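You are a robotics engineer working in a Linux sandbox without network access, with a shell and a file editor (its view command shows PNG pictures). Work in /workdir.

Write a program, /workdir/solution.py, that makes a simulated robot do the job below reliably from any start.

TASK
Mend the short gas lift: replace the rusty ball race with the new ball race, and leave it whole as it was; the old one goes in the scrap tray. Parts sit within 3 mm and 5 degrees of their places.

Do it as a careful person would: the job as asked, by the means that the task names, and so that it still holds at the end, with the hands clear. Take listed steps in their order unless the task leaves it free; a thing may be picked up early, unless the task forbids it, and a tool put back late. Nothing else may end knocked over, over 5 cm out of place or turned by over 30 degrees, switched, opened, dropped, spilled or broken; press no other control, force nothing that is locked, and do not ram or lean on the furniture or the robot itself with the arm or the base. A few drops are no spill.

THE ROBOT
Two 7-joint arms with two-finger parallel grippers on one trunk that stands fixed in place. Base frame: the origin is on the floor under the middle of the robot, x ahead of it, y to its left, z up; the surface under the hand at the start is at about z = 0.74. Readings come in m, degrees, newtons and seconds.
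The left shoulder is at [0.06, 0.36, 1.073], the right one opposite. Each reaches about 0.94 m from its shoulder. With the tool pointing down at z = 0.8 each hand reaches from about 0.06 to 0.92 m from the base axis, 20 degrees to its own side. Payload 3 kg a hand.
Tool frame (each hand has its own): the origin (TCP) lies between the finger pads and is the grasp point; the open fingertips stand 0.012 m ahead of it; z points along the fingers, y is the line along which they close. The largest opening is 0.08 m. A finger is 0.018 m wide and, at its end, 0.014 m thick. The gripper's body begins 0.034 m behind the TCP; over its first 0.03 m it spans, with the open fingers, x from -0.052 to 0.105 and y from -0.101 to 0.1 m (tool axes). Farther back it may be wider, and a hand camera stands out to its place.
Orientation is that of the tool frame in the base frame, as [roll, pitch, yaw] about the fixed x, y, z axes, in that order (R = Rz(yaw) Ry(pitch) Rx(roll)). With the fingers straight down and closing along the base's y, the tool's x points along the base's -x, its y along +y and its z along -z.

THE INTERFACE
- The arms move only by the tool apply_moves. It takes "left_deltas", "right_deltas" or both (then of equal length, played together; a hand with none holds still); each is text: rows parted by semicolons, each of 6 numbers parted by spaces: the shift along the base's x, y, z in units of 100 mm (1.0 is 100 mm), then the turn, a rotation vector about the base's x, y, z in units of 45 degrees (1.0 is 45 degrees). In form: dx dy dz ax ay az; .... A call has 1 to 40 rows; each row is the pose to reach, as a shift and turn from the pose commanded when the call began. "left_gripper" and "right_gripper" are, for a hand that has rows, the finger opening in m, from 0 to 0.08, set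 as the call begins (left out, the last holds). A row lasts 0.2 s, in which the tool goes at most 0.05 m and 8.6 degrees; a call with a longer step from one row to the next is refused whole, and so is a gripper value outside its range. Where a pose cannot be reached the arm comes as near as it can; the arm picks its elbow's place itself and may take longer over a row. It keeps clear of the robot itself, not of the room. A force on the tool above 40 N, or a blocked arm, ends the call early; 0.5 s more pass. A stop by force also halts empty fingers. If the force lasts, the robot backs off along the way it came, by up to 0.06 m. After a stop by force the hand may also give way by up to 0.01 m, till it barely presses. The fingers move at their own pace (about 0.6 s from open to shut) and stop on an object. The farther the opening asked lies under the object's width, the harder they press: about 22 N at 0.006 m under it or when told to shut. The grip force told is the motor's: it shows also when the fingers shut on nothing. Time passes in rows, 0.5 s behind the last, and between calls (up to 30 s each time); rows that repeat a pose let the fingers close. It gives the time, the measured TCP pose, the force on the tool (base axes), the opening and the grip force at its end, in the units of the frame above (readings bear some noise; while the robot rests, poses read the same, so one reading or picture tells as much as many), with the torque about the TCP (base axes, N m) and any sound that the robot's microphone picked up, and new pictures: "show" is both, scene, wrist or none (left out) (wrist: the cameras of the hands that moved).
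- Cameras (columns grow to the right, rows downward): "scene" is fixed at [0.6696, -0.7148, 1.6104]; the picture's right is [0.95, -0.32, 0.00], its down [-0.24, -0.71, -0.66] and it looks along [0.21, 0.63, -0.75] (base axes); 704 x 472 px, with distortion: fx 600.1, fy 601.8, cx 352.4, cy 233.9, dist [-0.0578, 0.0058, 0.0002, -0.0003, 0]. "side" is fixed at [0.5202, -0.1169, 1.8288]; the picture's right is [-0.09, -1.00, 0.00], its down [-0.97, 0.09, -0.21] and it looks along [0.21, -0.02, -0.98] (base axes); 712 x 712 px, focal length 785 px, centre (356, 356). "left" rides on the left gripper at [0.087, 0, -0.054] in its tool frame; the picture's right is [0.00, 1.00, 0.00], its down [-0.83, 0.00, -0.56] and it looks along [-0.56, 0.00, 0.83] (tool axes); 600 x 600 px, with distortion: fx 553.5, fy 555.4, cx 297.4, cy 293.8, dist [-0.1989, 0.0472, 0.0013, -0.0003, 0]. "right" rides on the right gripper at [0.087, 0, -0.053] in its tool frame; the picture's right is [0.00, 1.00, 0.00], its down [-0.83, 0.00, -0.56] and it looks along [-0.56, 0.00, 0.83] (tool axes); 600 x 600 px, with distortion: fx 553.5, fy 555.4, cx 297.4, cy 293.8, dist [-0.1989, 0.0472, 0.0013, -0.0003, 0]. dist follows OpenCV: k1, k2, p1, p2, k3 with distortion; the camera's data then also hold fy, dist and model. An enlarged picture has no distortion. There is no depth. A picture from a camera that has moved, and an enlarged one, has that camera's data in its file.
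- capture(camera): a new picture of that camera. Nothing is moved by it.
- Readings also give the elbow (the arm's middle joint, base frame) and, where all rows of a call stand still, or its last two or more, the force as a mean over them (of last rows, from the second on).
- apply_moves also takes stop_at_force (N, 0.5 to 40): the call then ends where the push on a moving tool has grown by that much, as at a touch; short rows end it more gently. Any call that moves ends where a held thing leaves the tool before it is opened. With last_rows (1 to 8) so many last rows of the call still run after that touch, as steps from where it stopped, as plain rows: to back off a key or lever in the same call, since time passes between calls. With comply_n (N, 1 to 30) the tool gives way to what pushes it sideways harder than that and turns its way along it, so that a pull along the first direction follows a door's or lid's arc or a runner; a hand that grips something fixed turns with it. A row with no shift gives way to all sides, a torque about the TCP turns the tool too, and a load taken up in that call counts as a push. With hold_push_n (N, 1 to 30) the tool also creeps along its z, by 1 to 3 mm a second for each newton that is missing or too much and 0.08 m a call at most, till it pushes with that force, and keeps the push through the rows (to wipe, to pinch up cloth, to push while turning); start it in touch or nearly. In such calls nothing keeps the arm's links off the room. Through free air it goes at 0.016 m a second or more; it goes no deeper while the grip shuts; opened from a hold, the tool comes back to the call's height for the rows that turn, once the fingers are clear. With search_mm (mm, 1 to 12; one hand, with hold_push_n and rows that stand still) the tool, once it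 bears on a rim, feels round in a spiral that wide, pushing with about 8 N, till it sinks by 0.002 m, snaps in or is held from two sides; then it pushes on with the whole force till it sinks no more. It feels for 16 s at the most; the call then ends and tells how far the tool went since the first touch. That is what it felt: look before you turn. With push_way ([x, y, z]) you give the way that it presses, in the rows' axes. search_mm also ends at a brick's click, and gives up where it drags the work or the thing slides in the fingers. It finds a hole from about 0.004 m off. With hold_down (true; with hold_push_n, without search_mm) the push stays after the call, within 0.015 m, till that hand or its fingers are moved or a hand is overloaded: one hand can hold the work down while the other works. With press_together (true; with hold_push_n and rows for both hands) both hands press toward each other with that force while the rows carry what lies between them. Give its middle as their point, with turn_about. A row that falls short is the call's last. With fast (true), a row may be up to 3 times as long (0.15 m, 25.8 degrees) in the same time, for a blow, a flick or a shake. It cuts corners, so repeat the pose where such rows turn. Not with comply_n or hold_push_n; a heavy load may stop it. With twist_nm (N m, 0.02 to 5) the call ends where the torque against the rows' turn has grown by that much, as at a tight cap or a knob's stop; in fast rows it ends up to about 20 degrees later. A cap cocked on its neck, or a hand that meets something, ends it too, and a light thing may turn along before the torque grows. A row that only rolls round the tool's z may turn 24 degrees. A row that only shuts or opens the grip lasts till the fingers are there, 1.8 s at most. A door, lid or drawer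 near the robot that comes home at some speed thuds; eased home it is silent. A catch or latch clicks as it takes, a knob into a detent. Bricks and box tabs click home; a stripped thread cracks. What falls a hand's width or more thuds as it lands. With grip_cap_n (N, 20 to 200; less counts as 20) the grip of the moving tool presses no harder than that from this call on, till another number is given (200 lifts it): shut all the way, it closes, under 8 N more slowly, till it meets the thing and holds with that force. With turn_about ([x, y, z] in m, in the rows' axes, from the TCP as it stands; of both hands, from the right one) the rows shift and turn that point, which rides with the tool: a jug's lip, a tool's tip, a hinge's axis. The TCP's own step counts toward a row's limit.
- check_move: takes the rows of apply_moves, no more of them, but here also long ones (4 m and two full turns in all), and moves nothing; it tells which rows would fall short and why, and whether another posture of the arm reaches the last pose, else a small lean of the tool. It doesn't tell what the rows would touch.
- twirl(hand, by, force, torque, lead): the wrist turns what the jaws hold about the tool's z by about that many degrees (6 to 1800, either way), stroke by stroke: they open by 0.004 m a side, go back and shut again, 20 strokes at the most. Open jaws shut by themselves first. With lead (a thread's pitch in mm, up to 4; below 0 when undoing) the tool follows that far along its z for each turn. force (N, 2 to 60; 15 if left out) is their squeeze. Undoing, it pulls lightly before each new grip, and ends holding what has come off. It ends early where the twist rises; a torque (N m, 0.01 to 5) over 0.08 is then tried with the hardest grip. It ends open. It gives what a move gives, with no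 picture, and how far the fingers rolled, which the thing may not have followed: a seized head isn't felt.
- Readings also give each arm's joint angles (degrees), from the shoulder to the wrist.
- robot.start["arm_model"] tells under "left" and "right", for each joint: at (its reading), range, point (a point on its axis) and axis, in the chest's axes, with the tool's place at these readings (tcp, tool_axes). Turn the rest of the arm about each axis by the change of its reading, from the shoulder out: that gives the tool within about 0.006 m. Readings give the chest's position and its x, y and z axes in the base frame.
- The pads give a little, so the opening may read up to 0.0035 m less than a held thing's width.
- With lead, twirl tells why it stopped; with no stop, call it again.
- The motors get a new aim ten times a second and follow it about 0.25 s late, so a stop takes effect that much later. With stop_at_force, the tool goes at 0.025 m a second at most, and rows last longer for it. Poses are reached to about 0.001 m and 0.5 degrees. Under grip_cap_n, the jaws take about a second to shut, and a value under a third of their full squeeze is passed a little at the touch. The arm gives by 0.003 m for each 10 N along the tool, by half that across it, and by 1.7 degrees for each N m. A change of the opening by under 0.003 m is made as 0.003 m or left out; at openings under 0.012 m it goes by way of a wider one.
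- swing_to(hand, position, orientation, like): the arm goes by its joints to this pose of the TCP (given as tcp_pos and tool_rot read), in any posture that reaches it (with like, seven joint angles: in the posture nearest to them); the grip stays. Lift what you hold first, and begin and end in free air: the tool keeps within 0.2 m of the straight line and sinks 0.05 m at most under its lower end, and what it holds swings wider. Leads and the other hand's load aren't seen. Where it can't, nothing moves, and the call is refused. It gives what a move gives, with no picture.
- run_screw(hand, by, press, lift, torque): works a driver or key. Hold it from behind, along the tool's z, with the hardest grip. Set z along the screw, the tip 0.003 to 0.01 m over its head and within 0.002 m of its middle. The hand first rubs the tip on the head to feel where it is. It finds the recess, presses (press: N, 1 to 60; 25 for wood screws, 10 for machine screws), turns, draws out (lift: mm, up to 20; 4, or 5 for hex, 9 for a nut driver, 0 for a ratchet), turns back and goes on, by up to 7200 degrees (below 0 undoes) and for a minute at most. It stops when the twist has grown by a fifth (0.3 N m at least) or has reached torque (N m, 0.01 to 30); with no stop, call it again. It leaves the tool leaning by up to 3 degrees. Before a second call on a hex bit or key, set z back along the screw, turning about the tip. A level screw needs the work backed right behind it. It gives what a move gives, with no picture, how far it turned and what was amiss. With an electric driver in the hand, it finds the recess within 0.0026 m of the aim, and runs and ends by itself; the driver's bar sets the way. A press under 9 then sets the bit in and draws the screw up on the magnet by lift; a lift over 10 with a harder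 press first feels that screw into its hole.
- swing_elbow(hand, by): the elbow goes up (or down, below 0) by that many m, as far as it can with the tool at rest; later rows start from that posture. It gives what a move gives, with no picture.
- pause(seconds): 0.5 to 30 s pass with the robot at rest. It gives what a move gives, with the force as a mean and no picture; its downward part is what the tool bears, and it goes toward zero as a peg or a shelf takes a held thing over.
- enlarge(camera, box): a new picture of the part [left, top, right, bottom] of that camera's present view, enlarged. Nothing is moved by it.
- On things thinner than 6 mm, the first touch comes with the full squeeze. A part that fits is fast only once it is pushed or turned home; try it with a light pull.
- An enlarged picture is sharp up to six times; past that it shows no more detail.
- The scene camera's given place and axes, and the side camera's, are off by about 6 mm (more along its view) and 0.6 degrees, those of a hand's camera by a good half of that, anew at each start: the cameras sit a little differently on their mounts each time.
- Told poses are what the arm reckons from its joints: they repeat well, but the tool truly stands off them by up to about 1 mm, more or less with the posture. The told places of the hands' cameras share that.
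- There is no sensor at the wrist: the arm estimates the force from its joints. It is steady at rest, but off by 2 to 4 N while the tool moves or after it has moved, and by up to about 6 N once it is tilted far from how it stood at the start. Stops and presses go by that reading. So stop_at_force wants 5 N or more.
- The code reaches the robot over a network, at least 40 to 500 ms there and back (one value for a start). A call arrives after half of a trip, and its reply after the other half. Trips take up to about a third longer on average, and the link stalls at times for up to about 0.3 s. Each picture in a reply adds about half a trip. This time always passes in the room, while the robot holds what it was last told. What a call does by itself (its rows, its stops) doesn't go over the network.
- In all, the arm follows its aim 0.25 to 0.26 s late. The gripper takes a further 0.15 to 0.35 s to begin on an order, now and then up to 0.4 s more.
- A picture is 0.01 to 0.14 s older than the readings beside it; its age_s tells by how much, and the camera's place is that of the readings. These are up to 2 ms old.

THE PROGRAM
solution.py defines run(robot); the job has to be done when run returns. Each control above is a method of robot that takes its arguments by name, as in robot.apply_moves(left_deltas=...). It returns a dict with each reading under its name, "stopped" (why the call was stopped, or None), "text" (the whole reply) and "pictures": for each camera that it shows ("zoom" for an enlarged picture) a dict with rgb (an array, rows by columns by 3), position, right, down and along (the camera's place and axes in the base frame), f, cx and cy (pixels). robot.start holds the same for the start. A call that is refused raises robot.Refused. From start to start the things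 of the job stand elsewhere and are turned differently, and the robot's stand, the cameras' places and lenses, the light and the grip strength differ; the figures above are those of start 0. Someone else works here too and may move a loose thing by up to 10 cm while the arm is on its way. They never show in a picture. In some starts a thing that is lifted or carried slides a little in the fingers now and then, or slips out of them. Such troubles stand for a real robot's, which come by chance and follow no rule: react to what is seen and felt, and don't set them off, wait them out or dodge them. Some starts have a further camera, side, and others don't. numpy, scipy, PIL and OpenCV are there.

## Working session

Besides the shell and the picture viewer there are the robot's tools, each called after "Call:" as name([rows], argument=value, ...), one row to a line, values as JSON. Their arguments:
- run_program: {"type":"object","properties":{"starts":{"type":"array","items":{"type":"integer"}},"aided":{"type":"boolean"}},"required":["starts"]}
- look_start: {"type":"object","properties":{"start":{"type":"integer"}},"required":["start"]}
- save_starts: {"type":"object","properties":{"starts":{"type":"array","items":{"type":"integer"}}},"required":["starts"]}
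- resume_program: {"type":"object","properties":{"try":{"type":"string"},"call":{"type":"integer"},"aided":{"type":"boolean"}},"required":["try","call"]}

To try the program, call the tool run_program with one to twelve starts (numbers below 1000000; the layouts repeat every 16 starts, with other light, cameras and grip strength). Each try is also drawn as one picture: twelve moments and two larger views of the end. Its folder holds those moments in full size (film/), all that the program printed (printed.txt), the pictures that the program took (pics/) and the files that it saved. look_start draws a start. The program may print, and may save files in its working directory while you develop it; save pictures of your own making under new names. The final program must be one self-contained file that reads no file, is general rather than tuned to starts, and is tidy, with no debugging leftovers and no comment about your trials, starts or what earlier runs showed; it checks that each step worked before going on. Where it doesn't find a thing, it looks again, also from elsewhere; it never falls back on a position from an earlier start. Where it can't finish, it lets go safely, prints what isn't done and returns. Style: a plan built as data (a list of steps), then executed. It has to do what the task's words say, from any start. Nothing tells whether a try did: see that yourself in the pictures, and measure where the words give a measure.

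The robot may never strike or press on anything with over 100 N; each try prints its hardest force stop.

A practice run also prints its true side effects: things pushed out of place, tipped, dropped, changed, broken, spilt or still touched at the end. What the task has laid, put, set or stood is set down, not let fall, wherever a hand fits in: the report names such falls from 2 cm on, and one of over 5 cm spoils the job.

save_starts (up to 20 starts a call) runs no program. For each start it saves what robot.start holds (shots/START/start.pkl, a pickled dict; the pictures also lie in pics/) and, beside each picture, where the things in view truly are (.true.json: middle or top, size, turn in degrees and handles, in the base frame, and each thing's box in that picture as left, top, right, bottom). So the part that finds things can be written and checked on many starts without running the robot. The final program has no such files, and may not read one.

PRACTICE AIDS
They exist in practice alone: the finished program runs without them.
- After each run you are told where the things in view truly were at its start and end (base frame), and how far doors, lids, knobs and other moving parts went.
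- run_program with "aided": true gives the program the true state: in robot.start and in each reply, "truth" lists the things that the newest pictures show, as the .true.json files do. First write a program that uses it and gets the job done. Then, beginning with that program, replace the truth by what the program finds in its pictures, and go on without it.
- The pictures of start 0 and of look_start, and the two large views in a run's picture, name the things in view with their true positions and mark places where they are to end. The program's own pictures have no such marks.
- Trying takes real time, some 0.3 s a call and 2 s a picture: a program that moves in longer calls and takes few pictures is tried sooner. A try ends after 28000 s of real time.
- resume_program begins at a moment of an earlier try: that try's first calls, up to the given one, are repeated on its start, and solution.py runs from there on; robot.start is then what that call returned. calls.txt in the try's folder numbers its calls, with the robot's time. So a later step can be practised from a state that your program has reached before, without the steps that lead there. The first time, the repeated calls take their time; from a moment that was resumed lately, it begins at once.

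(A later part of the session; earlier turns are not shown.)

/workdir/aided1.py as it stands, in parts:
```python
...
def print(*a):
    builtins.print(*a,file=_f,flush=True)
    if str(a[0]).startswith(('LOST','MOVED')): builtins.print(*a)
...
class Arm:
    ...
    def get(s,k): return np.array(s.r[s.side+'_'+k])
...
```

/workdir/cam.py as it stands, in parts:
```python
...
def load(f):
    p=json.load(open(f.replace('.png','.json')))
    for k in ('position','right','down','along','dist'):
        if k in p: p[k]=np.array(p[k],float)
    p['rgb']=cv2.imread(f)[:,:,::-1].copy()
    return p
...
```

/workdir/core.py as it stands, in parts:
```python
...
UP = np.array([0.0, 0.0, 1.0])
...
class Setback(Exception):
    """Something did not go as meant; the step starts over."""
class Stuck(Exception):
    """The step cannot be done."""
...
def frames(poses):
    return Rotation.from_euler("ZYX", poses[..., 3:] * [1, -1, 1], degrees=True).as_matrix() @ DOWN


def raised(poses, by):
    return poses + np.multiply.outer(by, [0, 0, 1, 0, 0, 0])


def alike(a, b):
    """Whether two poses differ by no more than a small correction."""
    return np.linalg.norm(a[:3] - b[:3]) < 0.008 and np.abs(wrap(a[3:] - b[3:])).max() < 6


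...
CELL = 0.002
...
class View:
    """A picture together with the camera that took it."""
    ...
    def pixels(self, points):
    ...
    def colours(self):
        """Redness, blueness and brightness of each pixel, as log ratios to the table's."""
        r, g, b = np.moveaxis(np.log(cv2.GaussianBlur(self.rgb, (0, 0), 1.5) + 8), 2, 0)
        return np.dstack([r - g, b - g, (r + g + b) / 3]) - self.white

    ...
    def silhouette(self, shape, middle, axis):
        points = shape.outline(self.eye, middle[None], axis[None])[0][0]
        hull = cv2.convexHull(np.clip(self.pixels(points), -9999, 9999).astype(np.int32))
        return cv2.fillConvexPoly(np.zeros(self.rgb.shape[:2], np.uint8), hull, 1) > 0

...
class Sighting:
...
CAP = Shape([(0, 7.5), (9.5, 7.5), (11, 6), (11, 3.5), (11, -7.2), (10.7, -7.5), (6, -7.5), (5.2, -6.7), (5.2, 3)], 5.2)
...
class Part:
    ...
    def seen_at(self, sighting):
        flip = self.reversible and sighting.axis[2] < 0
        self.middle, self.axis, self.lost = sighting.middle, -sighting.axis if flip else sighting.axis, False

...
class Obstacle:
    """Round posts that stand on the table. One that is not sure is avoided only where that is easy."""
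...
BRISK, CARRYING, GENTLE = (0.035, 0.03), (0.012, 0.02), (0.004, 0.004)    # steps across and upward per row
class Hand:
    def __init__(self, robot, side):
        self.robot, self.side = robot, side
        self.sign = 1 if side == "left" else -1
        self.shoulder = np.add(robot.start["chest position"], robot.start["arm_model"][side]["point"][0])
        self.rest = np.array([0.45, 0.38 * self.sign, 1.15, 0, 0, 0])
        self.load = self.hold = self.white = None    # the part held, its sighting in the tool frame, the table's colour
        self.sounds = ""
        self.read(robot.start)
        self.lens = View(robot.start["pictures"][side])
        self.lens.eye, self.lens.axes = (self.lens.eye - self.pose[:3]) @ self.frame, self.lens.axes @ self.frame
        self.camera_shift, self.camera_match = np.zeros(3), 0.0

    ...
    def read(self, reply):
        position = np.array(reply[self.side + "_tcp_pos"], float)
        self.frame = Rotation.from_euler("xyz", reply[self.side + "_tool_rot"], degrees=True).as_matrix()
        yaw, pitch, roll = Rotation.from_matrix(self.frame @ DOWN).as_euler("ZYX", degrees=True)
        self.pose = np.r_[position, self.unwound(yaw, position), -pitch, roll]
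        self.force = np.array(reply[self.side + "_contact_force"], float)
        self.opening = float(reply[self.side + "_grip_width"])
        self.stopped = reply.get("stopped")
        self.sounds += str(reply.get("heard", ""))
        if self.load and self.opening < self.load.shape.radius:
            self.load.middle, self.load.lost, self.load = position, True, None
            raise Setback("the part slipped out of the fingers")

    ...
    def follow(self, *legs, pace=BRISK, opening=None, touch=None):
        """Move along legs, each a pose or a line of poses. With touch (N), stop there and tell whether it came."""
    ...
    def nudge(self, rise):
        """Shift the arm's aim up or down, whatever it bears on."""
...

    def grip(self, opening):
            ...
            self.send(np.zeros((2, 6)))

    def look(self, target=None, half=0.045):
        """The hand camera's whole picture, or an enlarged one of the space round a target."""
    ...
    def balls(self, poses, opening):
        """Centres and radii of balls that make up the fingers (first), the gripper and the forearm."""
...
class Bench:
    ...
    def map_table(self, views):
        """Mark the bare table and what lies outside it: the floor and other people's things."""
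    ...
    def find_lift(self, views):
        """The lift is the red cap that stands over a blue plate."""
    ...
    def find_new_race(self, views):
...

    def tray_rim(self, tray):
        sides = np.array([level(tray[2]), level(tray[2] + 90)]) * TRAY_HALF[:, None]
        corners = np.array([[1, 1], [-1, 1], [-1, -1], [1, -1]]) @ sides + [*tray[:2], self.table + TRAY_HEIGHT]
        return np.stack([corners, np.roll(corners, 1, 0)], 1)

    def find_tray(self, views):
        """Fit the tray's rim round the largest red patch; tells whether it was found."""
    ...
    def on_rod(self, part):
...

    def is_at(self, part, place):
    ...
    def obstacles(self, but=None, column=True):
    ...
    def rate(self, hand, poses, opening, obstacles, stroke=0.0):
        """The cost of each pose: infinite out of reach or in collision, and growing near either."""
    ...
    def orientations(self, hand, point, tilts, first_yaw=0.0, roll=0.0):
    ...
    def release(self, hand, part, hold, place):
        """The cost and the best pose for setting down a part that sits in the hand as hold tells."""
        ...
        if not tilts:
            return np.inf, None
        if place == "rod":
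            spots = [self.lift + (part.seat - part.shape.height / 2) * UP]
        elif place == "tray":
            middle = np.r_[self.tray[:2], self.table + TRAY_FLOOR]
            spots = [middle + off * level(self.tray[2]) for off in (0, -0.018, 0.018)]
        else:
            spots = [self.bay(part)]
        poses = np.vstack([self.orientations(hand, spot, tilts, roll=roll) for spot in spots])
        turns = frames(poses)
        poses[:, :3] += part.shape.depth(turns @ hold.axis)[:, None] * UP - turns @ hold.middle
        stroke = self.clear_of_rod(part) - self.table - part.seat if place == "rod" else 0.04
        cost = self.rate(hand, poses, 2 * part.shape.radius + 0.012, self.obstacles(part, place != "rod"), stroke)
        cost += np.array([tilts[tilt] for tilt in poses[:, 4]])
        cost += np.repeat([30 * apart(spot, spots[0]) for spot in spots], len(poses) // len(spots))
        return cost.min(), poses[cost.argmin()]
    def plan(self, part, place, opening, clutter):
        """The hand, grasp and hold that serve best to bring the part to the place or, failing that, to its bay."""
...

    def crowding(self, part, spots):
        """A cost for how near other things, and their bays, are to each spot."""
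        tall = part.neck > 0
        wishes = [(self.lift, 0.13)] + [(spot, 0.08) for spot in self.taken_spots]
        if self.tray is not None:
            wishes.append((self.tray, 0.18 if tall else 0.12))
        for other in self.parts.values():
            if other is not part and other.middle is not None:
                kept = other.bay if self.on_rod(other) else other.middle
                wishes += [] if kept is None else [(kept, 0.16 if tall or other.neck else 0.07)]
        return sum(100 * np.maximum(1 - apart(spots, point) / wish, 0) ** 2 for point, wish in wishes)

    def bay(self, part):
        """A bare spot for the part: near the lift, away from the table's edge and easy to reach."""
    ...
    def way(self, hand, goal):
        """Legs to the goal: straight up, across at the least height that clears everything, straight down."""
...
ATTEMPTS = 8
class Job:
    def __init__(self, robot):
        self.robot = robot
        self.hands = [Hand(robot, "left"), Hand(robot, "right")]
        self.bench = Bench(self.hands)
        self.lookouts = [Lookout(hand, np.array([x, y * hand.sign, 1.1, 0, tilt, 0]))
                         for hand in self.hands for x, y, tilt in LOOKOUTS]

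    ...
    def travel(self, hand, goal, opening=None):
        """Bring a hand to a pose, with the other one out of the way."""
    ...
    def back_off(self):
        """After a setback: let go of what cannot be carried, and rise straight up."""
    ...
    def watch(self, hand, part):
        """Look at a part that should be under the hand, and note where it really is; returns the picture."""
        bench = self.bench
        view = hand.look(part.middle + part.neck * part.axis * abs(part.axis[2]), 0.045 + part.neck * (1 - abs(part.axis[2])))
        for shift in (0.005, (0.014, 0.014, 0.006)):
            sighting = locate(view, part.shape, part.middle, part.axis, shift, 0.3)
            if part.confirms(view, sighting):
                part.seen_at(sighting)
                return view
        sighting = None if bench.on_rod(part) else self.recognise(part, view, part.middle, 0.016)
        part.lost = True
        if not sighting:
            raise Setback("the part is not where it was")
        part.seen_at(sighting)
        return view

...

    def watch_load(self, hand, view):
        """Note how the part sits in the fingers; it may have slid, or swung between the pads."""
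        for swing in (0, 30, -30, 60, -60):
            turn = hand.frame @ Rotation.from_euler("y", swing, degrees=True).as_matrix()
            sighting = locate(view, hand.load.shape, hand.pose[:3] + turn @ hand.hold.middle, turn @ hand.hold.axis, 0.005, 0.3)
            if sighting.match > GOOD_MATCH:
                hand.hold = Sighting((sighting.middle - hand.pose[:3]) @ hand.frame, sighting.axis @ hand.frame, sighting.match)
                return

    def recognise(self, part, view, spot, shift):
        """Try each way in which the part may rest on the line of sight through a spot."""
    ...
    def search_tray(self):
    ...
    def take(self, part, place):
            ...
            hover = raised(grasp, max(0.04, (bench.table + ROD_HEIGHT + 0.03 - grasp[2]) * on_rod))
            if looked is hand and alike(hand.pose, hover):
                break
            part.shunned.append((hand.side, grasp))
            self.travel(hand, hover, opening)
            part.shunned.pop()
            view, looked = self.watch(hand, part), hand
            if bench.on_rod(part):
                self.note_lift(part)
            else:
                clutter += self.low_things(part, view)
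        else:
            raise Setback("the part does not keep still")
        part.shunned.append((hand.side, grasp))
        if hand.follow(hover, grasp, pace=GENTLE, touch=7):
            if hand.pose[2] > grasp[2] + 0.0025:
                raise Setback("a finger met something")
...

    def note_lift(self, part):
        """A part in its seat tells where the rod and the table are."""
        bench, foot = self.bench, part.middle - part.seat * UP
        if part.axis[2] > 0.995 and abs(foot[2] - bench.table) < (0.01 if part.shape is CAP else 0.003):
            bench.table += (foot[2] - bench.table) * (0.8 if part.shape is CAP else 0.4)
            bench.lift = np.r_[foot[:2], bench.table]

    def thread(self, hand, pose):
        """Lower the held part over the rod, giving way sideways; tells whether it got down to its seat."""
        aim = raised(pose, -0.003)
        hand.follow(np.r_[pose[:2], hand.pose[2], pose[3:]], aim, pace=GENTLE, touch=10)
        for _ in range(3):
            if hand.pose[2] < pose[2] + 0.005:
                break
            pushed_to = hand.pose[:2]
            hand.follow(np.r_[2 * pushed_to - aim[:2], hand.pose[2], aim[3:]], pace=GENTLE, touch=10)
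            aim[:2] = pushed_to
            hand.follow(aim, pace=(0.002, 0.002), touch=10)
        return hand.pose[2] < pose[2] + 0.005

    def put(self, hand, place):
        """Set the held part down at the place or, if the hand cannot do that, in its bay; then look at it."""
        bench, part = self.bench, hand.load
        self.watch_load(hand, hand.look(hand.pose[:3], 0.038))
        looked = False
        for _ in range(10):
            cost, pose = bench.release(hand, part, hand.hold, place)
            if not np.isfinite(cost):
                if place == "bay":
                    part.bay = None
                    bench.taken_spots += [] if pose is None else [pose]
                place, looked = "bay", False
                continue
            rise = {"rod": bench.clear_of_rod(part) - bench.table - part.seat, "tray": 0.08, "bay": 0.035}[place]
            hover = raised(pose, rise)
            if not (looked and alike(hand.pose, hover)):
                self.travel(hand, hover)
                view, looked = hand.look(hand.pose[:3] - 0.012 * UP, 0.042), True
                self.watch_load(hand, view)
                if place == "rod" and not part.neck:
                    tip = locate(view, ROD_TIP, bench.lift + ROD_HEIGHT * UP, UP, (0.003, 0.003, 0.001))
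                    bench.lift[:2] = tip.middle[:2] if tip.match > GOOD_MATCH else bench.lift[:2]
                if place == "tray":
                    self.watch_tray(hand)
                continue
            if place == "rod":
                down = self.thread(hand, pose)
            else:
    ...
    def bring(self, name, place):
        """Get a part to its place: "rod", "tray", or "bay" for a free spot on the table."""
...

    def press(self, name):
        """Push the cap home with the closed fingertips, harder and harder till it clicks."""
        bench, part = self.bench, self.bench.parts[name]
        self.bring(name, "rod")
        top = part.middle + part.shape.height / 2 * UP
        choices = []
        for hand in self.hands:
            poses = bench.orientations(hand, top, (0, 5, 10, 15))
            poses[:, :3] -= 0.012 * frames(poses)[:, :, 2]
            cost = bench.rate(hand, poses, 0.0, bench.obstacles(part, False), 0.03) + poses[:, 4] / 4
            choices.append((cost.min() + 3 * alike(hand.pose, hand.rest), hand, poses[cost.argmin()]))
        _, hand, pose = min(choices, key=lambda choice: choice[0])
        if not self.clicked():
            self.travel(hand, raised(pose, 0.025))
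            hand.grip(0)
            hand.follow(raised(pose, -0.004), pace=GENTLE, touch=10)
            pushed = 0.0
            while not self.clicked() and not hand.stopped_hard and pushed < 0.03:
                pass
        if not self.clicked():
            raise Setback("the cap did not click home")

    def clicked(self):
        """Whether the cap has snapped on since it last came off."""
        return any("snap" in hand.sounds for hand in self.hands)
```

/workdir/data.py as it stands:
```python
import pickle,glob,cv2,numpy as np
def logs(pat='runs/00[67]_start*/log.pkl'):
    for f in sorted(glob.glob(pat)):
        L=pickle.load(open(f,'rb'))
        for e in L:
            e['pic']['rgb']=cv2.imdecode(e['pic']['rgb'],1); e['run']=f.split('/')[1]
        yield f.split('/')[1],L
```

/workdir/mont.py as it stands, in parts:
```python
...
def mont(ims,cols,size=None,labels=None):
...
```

```bash
cd /workdir && python3 - <<'E'
s=open('core.py').read()
i=s.index("    def press(self, name):")
s=s[:i]+'''    def clicked(self):
        """Whether the cap has snapped on since it last came off."""
        sounds = " ".join(self.sounds)
        return sounds.rfind("snap") > sounds.rfind("pop")

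    def press(self, name):
        """Push the cap home with the closed fingertips, harder and harder till it clicks."""
        bench, part = self.bench, self.bench.parts[name]
        self.bring(name, "rod")
        if self.clicked():
            return
        hand, pose = bench.pressing_pose(part)
        self.travel(hand, raised(pose, 0.025))
        hand.grip(0)
        hand.follow(raised(pose, -0.004), pace=GENTLE, touch=10)
        pushed = 0.0
        while not self.clicked() and pushed < 0.035:
            step = 0.003 if hand.force[2] < 32 else 0.01
            hand.nudge(-step)
            pushed += step
            if hand.stopped:
                break
        hand.nudge(pushed + 0.03)
        hand.grip(0.04)
        self.watch(hand, part)
        if not (self.clicked() and bench.is_at(part, "rod")):
            raise Setback("the cap did not click home")

    def recheck(self, name, place):
        """Look afresh for a part that was placed earlier, and bring it back if it has been moved."""
        self.bench.parts[name].lost = True
        if place == "tray":
            self.search_tray()
        self.bring(name, place)

    def withdraw(self):
        """Set down whatever is still held, and take both hands away."""
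        for hand in self.hands:
            if hand.load:
                self.put(hand, "bay")
            if not alike(hand.pose, hand.rest):
                hand.follow(*self.bench.way(hand, hand.rest))

    def perform(self, action, *arguments):
        """Do one step, starting it over after each setback."""
        for attempt in range(ATTEMPTS):
            try:
                if attempt:
                    self.back_off()
                return action(self, *arguments)
            except (Setback, self.robot.Refused) as setback:
                reason = setback
        raise Stuck(reason)


PLAN = [
    ("look over the bench", Job.survey),
    ("pull the cap off", Job.bring, "cap", "bay"),
    ("take the top washer off", Job.bring, "top washer", "bay"),
    ("take the outer tube off", Job.bring, "tube", "bay"),
    ("take the upper washer off", Job.bring, "upper washer", "bay"),
    ("put the rusty race in the scrap tray", Job.bring, "rusty race", "tray"),
    ("fit the new race", Job.bring, "new race", "rod"),
    ("fit the upper washer", Job.bring, "upper washer", "rod"),
    ("fit the outer tube", Job.bring, "tube", "rod"),
    ("fit the top washer", Job.bring, "top washer", "rod"),
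    ("set the cap on the rod", Job.bring, "cap", "rod"),
    ("press the cap home", Job.press, "cap"),
    ("see that the rusty race is still in the tray", Job.recheck, "rusty race", "tray"),
]


def run(robot):
    job = Job(robot)
    for number, (words, *step) in enumerate(PLAN):
        try:
            job.perform(*step)
        except Stuck as reason:
            print(f"Could not {words}: {reason}.")
            print("Not done:", "; ".join(later[0] for later in PLAN[number:]))
            break
    else:
        print("The gas lift is whole again with the new race; the rusty one is in the scrap tray.")
    try:
        job.perform(Job.withdraw)
    except Stuck as reason:
        print(f"Could not take the hands away: {reason}.")
'''
def rep(a,b,n=1):
    global s
    assert s.count(a)>=1,a
    assert n is None or s.count(a)==n,(a,s.count(a))
    s=s.replace(a,b)
rep('''    def __init__(self, robot, side):
        self.robot, self.side = robot, side
''','''    def __init__(self, robot, side, sounds):
        self.robot, self.side, self.sounds = robot, side, sounds
''')
rep('''        self.sounds = ""\n''','')
rep('''        self.sounds += str(reply.get("heard", ""))''','''        self.sounds.append(str(reply.get("heard", "")))''')
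rep('''        self.hands = [Hand(robot, "left"), Hand(robot, "right")]''','''        self.sounds = []
        self.hands = [Hand(robot, side, self.sounds) for side in ("left", "right")]''')
rep('''    def crowding(self, part, spots):''','''    def pressing_pose(self, part):
        """The hand and pose that put the closed fingertips on top of a part on the rod."""
        choices = []
        for hand in self.hands:
            poses = self.orientations(hand, part.middle + part.shape.height / 2 * UP, (0, 5, 10, 15))
            poses[:, :3] -= 0.012 * frames(poses)[:, :, 2]
            cost = self.rate(hand, poses, 0.0, self.obstacles(part, False), 0.03) + poses[:, 4] / 4
            choices.append((cost.min(), hand, poses[cost.argmin()]))
        return min(choices, key=lambda choice: choice[0])[1:]

    def crowding(self, part, spots):''')
i=s.index("    def note_lift(self, part):"); j=s.index("    def thread(self")
s=s[:i]+s[j:]
rep('''    def tray_rim(self, tray):''','''    def refine_lift(self, part):
        """A part seen in its seat tells more exactly where the rod and the table are."""
        foot, trust = part.middle - part.seat * UP, 0.8 if part.shape is CAP else 0.4
        if part.axis[2] > 0.995 and abs(foot[2] - self.table) < (0.01 if part.shape is CAP else 0.003):
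            self.table += trust * (foot[2] - self.table)
            seated = [other for other in self.parts.values() if other is not part and self.on_rod(other)]
            self.lift = np.r_[foot[:2], self.table]
            for other in seated:
                other.middle = self.lift + other.seat * UP

    def tray_rim(self, tray):''')
rep("self.note_lift(part)","bench.refine_lift(part)")
rep("spots = [self.bay(part)]","spots = [np.r_[self.bay(part)[:2], self.table]]")
rep("view = hand.look(part.middle + part.neck * part.axis * abs(part.axis[2]), 0.045 + part.neck * (1 - abs(part.axis[2])))","view = hand.look(part.middle, 0.045 + 0.6 * part.neck)")
rep('''        self.watch_load(hand, hand.look(hand.pose[:3], 0.038))
''','''        self.watch_load(hand)
''')
rep('''                view, looked = hand.look(hand.pose[:3] - 0.012 * UP, 0.042), True
                self.watch_load(hand, view)
''','''                view, looked = self.watch_load(hand), True
''')
rep('''    def watch_load(self, hand, view):
        """Note how the part sits in the fingers; it may have slid, or swung between the pads."""
''','''    def watch_load(self, hand):
        """Note how the part sits in the fingers, for it may have slid or swung there; returns the picture."""
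        view = hand.look(hand.pose[:3] - 0.018 * UP, 0.04 + hand.load.neck / 2)
''')
rep('''sighting.axis @ hand.frame, sighting.match)
                return
''','''sighting.axis @ hand.frame, sighting.match)
                break
        return view
''')
open('core.py','w').write(s)
E
cat > harness.py <<'E'

# ================= dev harness =================
import pickle, time, traceback, sys
np.set_printoptions(suppress=True, linewidth=220, precision=4)
_log=open('log.txt','w'); _T=[0.0]; _truth=[[]]; _views=[]; _job=[None]
def log(*a): print('%6.1f'%_T[0],*a,file=_log,flush=True)
def note(*a): log(*a); print('%6.1f'%_T[0],*a)
def _near(m):
    c=[o for o in _truth[0] if 'centre' in o and o['name']!='scrap tray']
    if not c: return ''
    o=min(c,key=lambda o:np.linalg.norm(np.array(o['centre'])-m)); return 'TRUE %s err %s tilt %s'%(o['name'],((m-o['centre'])*1000).round(1),o.get('tilt'))
class Proxy:
    def __init__(s,r): s.r=r; s.start=r.start; s.Refused=r.Refused
    def __getattr__(s,k):
        f=getattr(s.r,k)
        def g(**kw):
            try: r=f(**kw)
            except s.Refused as e: note('REFUSED',k,str(e)[:200]); raise
            if 't' in r: _T[0]=r['t']
            if r.get('pictures') and 'truth' in r: _truth[0]=r['truth']
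            if k=='apply_moves':
                sd='left' if 'left_deltas' in kw else 'right'; n=kw[sd+'_deltas'].count(';')+1
                log(' ',sd[0],'n',n,'g',kw.get(sd+'_gripper'),'f',kw.get('stop_at_force'),np.array(r[sd+'_tcp_pos']),np.array(r[sd+'_tool_rot']).round(0),'F',r[sd+'_contact_force'],'w',r[sd+'_grip_width'],'q',np.array(r[sd+'_joint angles']).round().astype(int),(r['stopped'] or '')[:90],r.get('heard',''),[v for q,v in r.items() if q.startswith('hardest')] or '')
            return r
        return g
def _wrap(cls,name,before=None,after=None):
    f=getattr(cls,name)
    def g(*a,**k):
        if before: before(*a,**k)
        t=time.process_time(); r=f(*a,**k)
        if after: after(r,time.process_time()-t,*a,**k)
        return r
    setattr(cls,name,g)
def _name(p): return next(k for k,v in _job[0].bench.parts.items() if v is p)
def _look(r,dt,h,*a):
    r.id=len(_views); _views.append(dict(jpg=cv2.imencode('.png',r.rgb.astype(np.uint8))[1],eye=r.eye.copy(),axes=r.axes,focal=r.focal,centre=r.centre,dist=r.dist,white=r.white,truth=_truth[0],pose=h.pose,side=h.side,t=_T[0],fits=[]))
_wrap(Hand,'look',after=_look)
_locate=locate
def locate(view,shape,middle,axis,shift,lean=0.0):
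    t=time.process_time(); s=_locate(view,shape,middle,axis,shift,lean); nm=next(k for k in('WASHER','RACE','CAP','TUBE','ROD_TIP') if globals()[k] is shape)
    ins=view.silhouette(shape,s.middle,s.axis); col=np.median(view.colours()[ins],0).round(2) if ins.any() else None
    _views[view.id]['fits'].append((nm,middle,axis,s.middle,s.axis,s.match))
    log('    fit v%d'%view.id,nm,s.middle,s.axis.round(2),'m %.2f'%s.match,'d',((s.middle-middle)*1000).round(1),'col',col,_near(s.middle) if s.match>0.35 and nm!='ROD_TIP' else '','%.1fs'%(time.process_time()-t)); return s
_wrap(Hand,'calibrate',after=lambda r,dt,h:log('calib',h.side,h.camera_shift*1000,h.camera_match,h.white))
_wrap(Bench,'plan',after=lambda r,dt,b,p,pl,*a:log('  plan',_name(p),pl,r[0].side,r[1],'%.1fs'%dt))
_wrap(Bench,'find_tray',after=lambda r,dt,b,v:log('  tray',r,b.tray,[(o.get('centre',o.get('top')),o.get('yaw')) for o in _truth[0] if o['name']=='scrap tray'],'%.1fs'%dt))
_wrap(Bench,'find_new_race',after=lambda r,dt,b,v:log('  lift',b.lift,'race',b.parts['new race'].middle))
_wrap(Job,'take',before=lambda j,p,pl:log('TAKE',_name(p),pl,p.middle,p.axis))
_wrap(Job,'put',before=lambda j,h,pl:log('PUT',_name(h.load),pl,'bay',h.load.bay))
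_wrap(Job,'thread',after=lambda r,dt,j,h,p:log('  thread',r,((h.pose-p)[:3]*1000).round(1),h.force))
_wrap(Job,'search',before=lambda j,p:log('SEARCH',_name(p),p.middle),after=lambda r,dt,j,p:note('found',_name(p),p.middle,p.axis.round(2),'%.0fs'%dt))
_wrap(Job,'perform',before=lambda j,a,*b:(_job.__setitem__(0,j),log('==== STEP',a.__name__,b)))
_sus=Job.suspects
def _suspects(j,p,l,v):
    for sc,sp in _sus(j,p,l,v): log('   suspect v%d'%v.id,'%.3f'%sc,sp); yield sc,sp
Job.suspects=_suspects
def _init(s,*a): Exception.__init__(s,*a); note(type(s).__name__.upper(),*a)
Setback.__init__=_init; Stuck.__init__=_init
_run=run
def run(robot):
    try: _run(Proxy(robot))
    except Exception: note(traceback.format_exc()[-1500:])
    finally: pickle.dump(_views,open('views.pkl','wb')); note('end cpu %.0f'%time.process_time())
E
cat > t8.py <<'E'
import pickle,json,time,sys
from core import *
import core
from data import logs
from mont import mont
np.set_printoptions(suppress=True,precision=3,linewidth=200)
class R: pass
ims=[]
for run,L in logs('runs/008_start*/log.pkl'):
    n=int(run.split('start')[1])%16
    r=R(); r.start=pickle.load(open(f'shots/{n}/start.pkl','rb'))
    job=Job(r); b=job.bench
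    S=[e for e in L if e['label'][0]=='survey']; views=[]; W={}
    for e in S:
        W.setdefault(e['side'],np.median(View(e['pic']).colours()[:400],(0,1))); views.append(View(e['pic'],0,W[e['side']]))
    t=time.time(); b.map_table(views); b.find_lift(views); t1=time.time(); b.find_tray(views); t2=time.time(); b.find_new_race(views)
    T={o['name']:o for e in S for o in e['truth']}
    print(run,'lift',b.lift[:2]-T['outer tube']['centre'][:2],'tray',b.tray,T['scrap tray'].get('top',T['scrap tray'].get('centre')),T['scrap tray'].get('yaw'),'race',b.parts['new race'].middle-T['ball race']['centre'],t1-t,t2-t1)
    im=np.dstack([b.bare*200,~b.outside*120,b.bare*0]).astype(np.uint8)
    px=lambda p:(int((p[1]+.9)/CELL),int((p[0]-.4)/CELL))
    for p in b.others.tree.data: cv2.circle(im,px(p),1,(0,0,255),-1)
    for k in ('tube','cap','top washer','upper washer'):
        t=time.time(); s=b.bay(b.parts[k]); print('   ',k,s-b.lift,round(time.time()-t,1)); cv2.circle(im,px(s),int(b.parts[k].shape.radius/CELL),(255,255,255),1)
    ims.append(im[:,100:-150])
cv2.imwrite('v/a.png',mont(ims,2))
E
python3 t8.py
```

```text
008_start10 lift [ 0.003 -0.001] tray [ 0.731  0.077 89.951] [0.725, 0.075, 0.753] -90.0 race [ 0.003 -0.001  0.   ] 0.6586794853210449 0.6325154304504395
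    tube [ 0.004 -0.294  0.   ] 0.3
    cap [-0.012  0.122  0.   ] 0.3
    top washer [-0.028 -0.134  0.   ] 0.2
    upper washer [ 0.148 -0.278  0.   ] 0.2
008_start12 lift [0.001 0.003] tray [ 0.727  0.177 89.934] [0.725, 0.175, 0.753] -90.0 race [0.004 0.004 0.   ] 0.5855495929718018 0.5800735950469971
    tube [ 0.006 -0.286  0.   ] 0.3
    cap [-0.026 -0.126  0.   ] 0.3
    top washer [-0.026  0.13   0.   ] 0.3
    upper washer [ 0.15  -0.334  0.   ] 0.2
008_start14 lift [0.005 0.003] tray [ 0.733  0.174 89.769] [0.725, 0.175, 0.753] -90.0 race [0.005 0.003 0.   ] 0.5841085910797119 0.5570545196533203
    tube [-0.046 -0.126  0.   ] 0.3
    cap [-0.03  0.13  0.  ] 0.3
    top washer [ 0.034 -0.27   0.   ] 0.2
    upper washer [ 0.114 -0.27   0.   ] 0.3
008_start15 lift [-0.001  0.003] tray [ 0.733  0.182 90.048] [0.725, 0.175, 0.753] -90.0 race [0.005 0.002 0.   ] 0.5803606510162354 0.5595173835754395
    tube [-0.04  -0.126  0.   ] 0.3
    cap [-0.024  0.13   0.   ] 0.3
    top washer [ 0.04 -0.27  0.  ] 0.3
    upper washer [ 0.12 -0.27  0.  ] 0.3
008_start16 lift [-0.007 -0.001] tray [ 0.727  0.069 88.949] [0.725, 0.075, 0.753] -90.0 race [-0.004 -0.004  0.   ] 0.5700743198394775 0.5571777820587158
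    tube [ 0.11  -0.054  0.   ] 0.3
    cap [-0.018  0.122  0.   ] 0.3
    top washer [ 0.014 -0.278  0.   ] 0.3
    upper washer [ 0.094 -0.278  0.   ] 0.3
008_start6 lift [-0.001 -0.003] tray [ 0.726  0.172 89.921] [0.725, 0.175, 0.753] -90.0 race [-0.004 -0.004  0.   ] 0.5646331310272217 0.576420783996582
    tube [ 0.008 -0.28   0.   ] 0.3
    cap [-0.024  0.12   0.   ] 0.3
    top washer [-0.04 -0.12  0.  ] 0.3
    upper washer [ 0.152 -0.344  0.   ] 0.2
008_start7 lift [0.001 0.001] tray [ 0.728  0.128 89.965] [0.725, 0.125, 0.753] -90.0 race [ 0.002 -0.002  0.   ] 0.5777661800384521 0.5684340000152588
    tube [ 0.006 -0.298  0.   ] 0.3
    cap [-0.01   0.118  0.   ] 0.3
    top washer [-0.026 -0.138  0.   ] 0.3
    upper washer [ 0.15  -0.266  0.   ] 0.3
008_start9 lift [ 0.001 -0.001] tray [ 0.727  0.224 89.677] [0.725, 0.225, 0.753] -90.0 race [0.001 0.001 0.   ] 0.5777034759521484 0.5988714694976807
    tube [ 0.006 -0.284  0.   ] 0.3
    cap [-0.026 -0.124  0.   ] 0.3
    top washer [-0.026  0.132  0.   ] 0.3
    upper washer [ 0.15  -0.332  0.   ] 0.3
```

View /workdir/v/a.png

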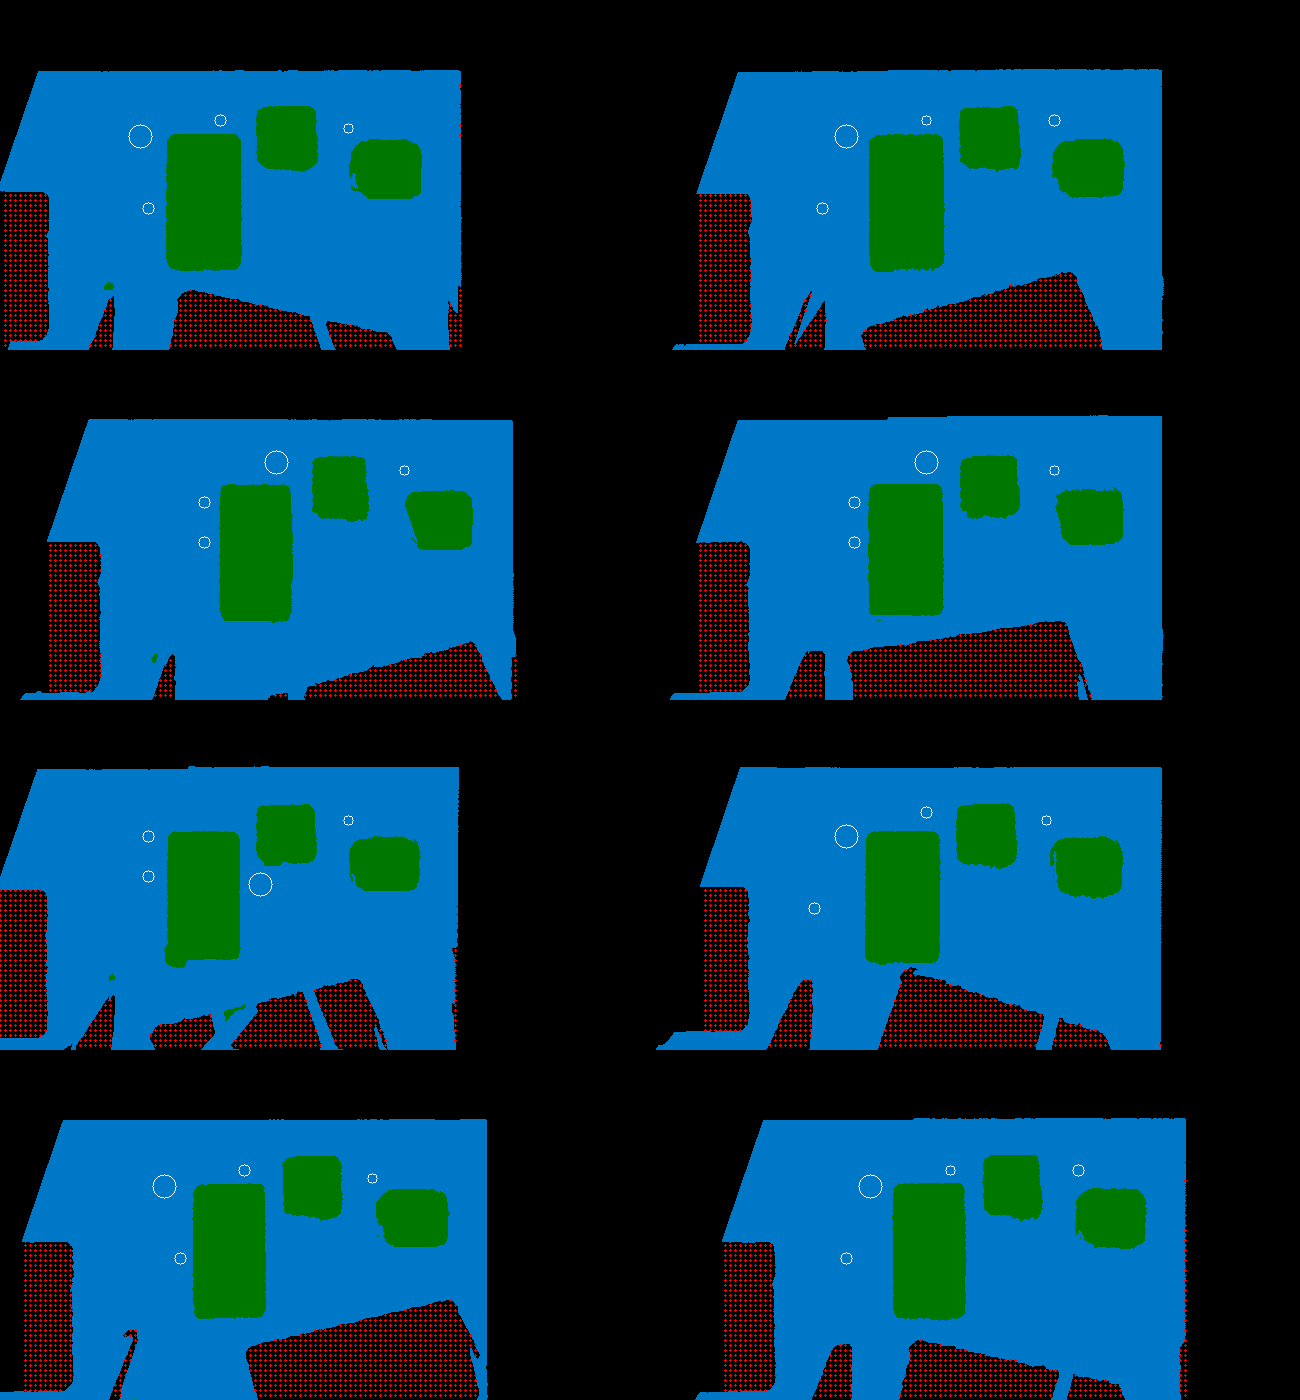

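```bash
cd /workdir && cat > t9.py <<'E'
import pickle,json,time,sys
from core import *
from mont import mont
np.set_printoptions(suppress=True,precision=3,linewidth=200)
class R: pass
ims=[]
for n,c in ((1,'scene'),(4,'scene'),(11,'scene'),(0,'side'),(5,'side'),(14,'side')):
    r=R(); r.start=pickle.load(open(f'shots/{n}/start.pkl','rb')); job=Job(r)
    v=View(r.start['pictures'][c]); im=v.rgb[:,:,::-1].astype(np.uint8).copy()
    for h in job.hands:
        C,rad=h.balls(h.pose[None],0.08)
        for p,q in zip(C[0],rad):
            u=v.pixels(p); cv2.circle(im,tuple(int(k) for k in u),int(q*v.focal[0]/((p-v.eye)@v.axes[2])),(0,0,255),1)
    ims.append(im if c=='scene' else im[240:])
cv2.imwrite('v/a.png',mont(ims,3,(660,440)))
def bench(n):
    r=R(); r.start=pickle.load(open(f'shots/{n}/start.pkl','rb')); job=Job(r); b=job.bench
    T={o['name']:o for c in('side','scene','left','right') for o in json.load(open(f'shots/{n}/pics/000_{c}.true.json'))['things']}
    b.lift=np.r_[T['outer tube']['centre'][:2],0.74]; b.others=Obstacle([[2,2]],0,0.8,False)
    t=T.get('scrap tray'); b.tray=np.r_[t.get('centre',t.get('top'))[:2],t['yaw']] if t else np.r_[b.lift[:2]+[.06,.2],90]
    b.parts['new race'].seen_at(Sighting(np.array(T['ball race']['centre']),UP,1))
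    b.parts['rusty race'].seen_at(Sighting(b.lift+UP*.15,UP,1))
    return job,b
if __name__=='__main__':
  for n in range(16):
    job,b=bench(n)
    for k,pl in (('rusty race','tray'),('new race','rod')):
        t=time.time(); p=b.parts[k]; p.bay=b.lift+[0,-.28,0]; h,g,hold=b.plan(p,pl,0.04,[]); c,q=b.release(h,p,hold,pl)
        print(n,k,h.side,g,'%.1f'%c,q,'%.1fs'%(time.time()-t))
E
python3 t9.py
```

```text
0 rusty race left [ 0.665 -0.125  0.9    0.     0.     0.   ] -0.3 [0.725 0.075 0.758 0.    0.    0.   ] 0.1s
0 new race right [ 0.882 -0.292  0.764  0.    15.     0.   ] 2.0 [ 0.665 -0.125  0.902 15.    15.     0.   ] 0.0s
1 rusty race left [  0.665   0.025   0.902 -30.    -15.      0.   ] 6.0 [  0.769   0.083   0.759  60.    -15.      0.   ] 0.3s
1 new race right [ 0.796 -0.126  0.762  0.     0.     0.   ] -0.2 [0.665 0.025 0.9   0.    0.    0.   ] 0.0s
2 rusty race left [ 0.665 -0.025  0.9   -0.     0.     0.   ] -0.4 [ 0.725  0.175  0.758 -0.     0.     0.   ] 0.0s
2 new race right [ 0.874 -0.193  0.764 15.    15.     0.   ] 1.9 [ 0.665 -0.025  0.902 30.    15.    -0.   ] 0.0s
3 rusty race left [  0.665   0.075   0.902 -30.    -20.      0.   ] 6.3 [  0.795   0.104   0.76   75.    -20.      0.   ] 0.3s
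3 new race right [ 0.844 -0.091  0.764 15.    20.     0.   ] 2.6 [ 0.665  0.075  0.902 30.    20.     0.   ] 0.0s
4 rusty race left [ 0.665 -0.025  0.9    0.     0.     0.   ] -0.4 [ 0.725  0.175  0.758 -0.     0.     0.   ] 0.1s
4 new race right [  0.705  -0.14    0.762 -15.      0.      0.   ] -0.2 [ 0.665 -0.025  0.9    0.     0.     0.   ] 0.0s
5 rusty race left [0.665 0.075 0.9   0.    0.    0.   ] -0.6 [0.725 0.275 0.758 0.    0.    0.   ] 0.0s
5 new race right [ 0.812 -0.085  0.763 15.    10.     0.   ] 1.4 [ 0.665  0.075  0.901 30.    10.     0.   ] 0.0s
6 rusty race left [ 0.665 -0.025  0.9   -0.     0.     0.   ] -0.4 [0.725 0.175 0.758 0.    0.    0.   ] 0.1s
6 new race right [ 0.764 -0.176  0.762  0.     0.     0.   ] -0.2 [ 0.665 -0.025  0.9    0.     0.     0.   ] 0.0s
7 rusty race left [ 0.665 -0.075  0.9    0.     0.     0.   ] -0.4 [ 0.725  0.125  0.758 -0.     0.     0.   ] 0.0s
7 new race right [ 0.726 -0.222  0.762 -0.     0.     0.   ] -0.3 [ 0.665 -0.075  0.9    0.     0.     0.   ] 0.0s
8 rusty race left [0.715 0.075 0.9   0.    0.    0.   ] -0.6 [0.775 0.275 0.758 0.    0.    0.   ] 0.0s
8 new race right [ 0.833 -0.07   0.764 15.    20.     0.   ] 2.6 [ 0.715  0.075  0.902 30.    20.     0.   ] 0.0s
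9 rusty race left [0.665 0.025 0.9   0.    0.    0.   ] -0.5 [ 0.725  0.225  0.758 -0.     0.     0.   ] 0.0s
9 new race right [ 0.865 -0.133  0.764 15.    20.     0.   ] 2.6 [ 0.665  0.025  0.902 30.    20.     0.   ] 0.0s
10 rusty race left [ 0.665 -0.125  0.9    0.     0.     0.   ] -0.3 [ 0.725  0.075  0.758 -0.     0.     0.   ] 0.1s
10 new race right [ 0.747 -0.281  0.762  0.     0.     0.   ] -0.3 [ 0.665 -0.125  0.9    0.     0.     0.   ] 0.0s
11 rusty race left [ 0.665 -0.075  0.9    0.     0.     0.   ] -0.4 [0.725 0.125 0.758 0.    0.    0.   ] 0.1s
11 new race right [ 0.822 -0.276  0.765  0.     0.     0.   ] -0.3 [ 0.665 -0.075  0.9    0.     0.     0.   ] 0.0s
12 rusty race left [ 0.665 -0.025  0.9    0.     0.     0.   ] -0.4 [0.725 0.175 0.758 0.    0.    0.   ] 0.0s
12 new race right [ 0.856 -0.182  0.764 15.    15.     0.   ] 1.9 [ 0.665 -0.025  0.902 30.    15.    -0.   ] 0.0s
13 rusty race left [0.665 0.025 0.9   0.    0.    0.   ] -0.5 [0.725 0.225 0.758 0.    0.    0.   ] 0.0s
13 new race right [ 0.752 -0.096  0.762  0.     0.     0.   ] -0.2 [0.665 0.025 0.9   0.    0.    0.   ] 0.0s
14 rusty race left [ 0.665 -0.025  0.9   -0.     0.     0.   ] -0.4 [ 0.725  0.175  0.758 -0.     0.     0.   ] 0.0s
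14 new race right [ 0.773 -0.195  0.762  0.     0.     0.   ] -0.2 [ 0.665 -0.025  0.9    0.     0.     0.   ] 0.0s
15 rusty race left [ 0.665 -0.025  0.9    0.     0.     0.   ] -0.4 [0.725 0.175 0.758 0.    0.    0.   ] 0.0s
15 new race right [ 0.867 -0.19   0.764 15.    15.     0.   ] 1.9 [ 0.665 -0.025  0.902 30.    15.    -0.   ] 0.0s
```

View /workdir/v/a.png

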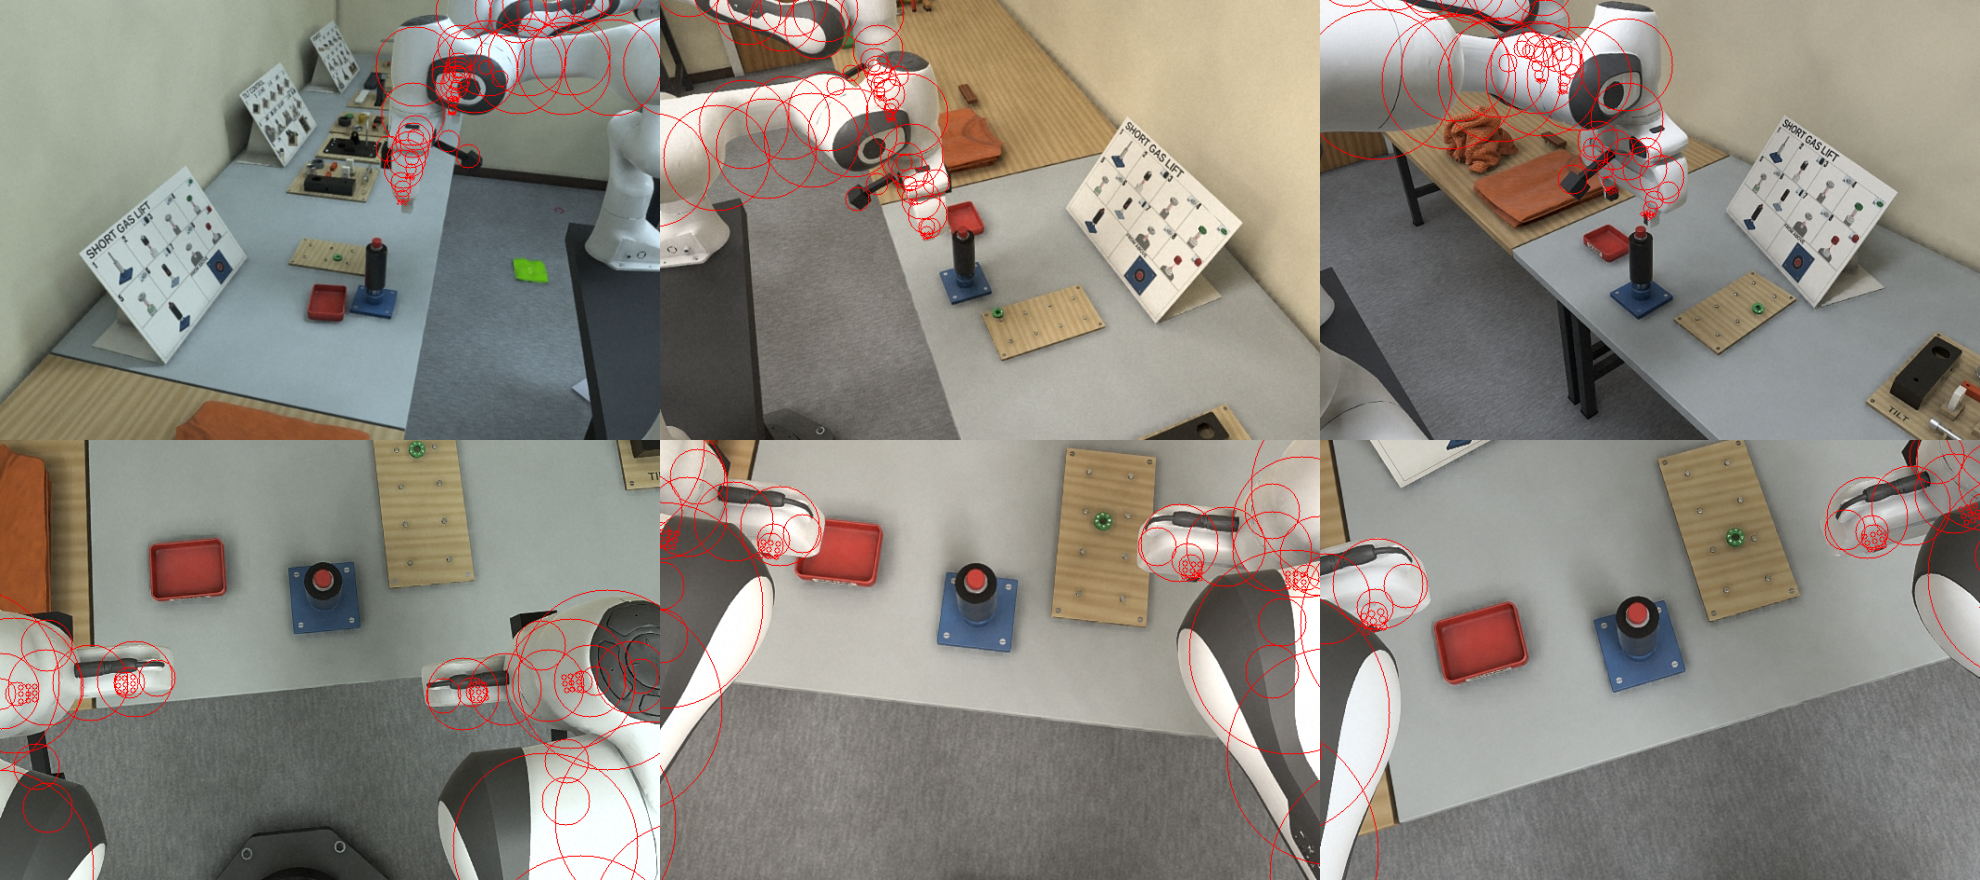

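```bash
cd /workdir && cat > build.sh <<'E'
#!/bin/sh
cat core.py harness.py "$@" > solution.py && python3 -c "import ast;ast.parse(open('solution.py').read())"
E
chmod +x build.sh && ./build.sh
```

```text
(no output)
```

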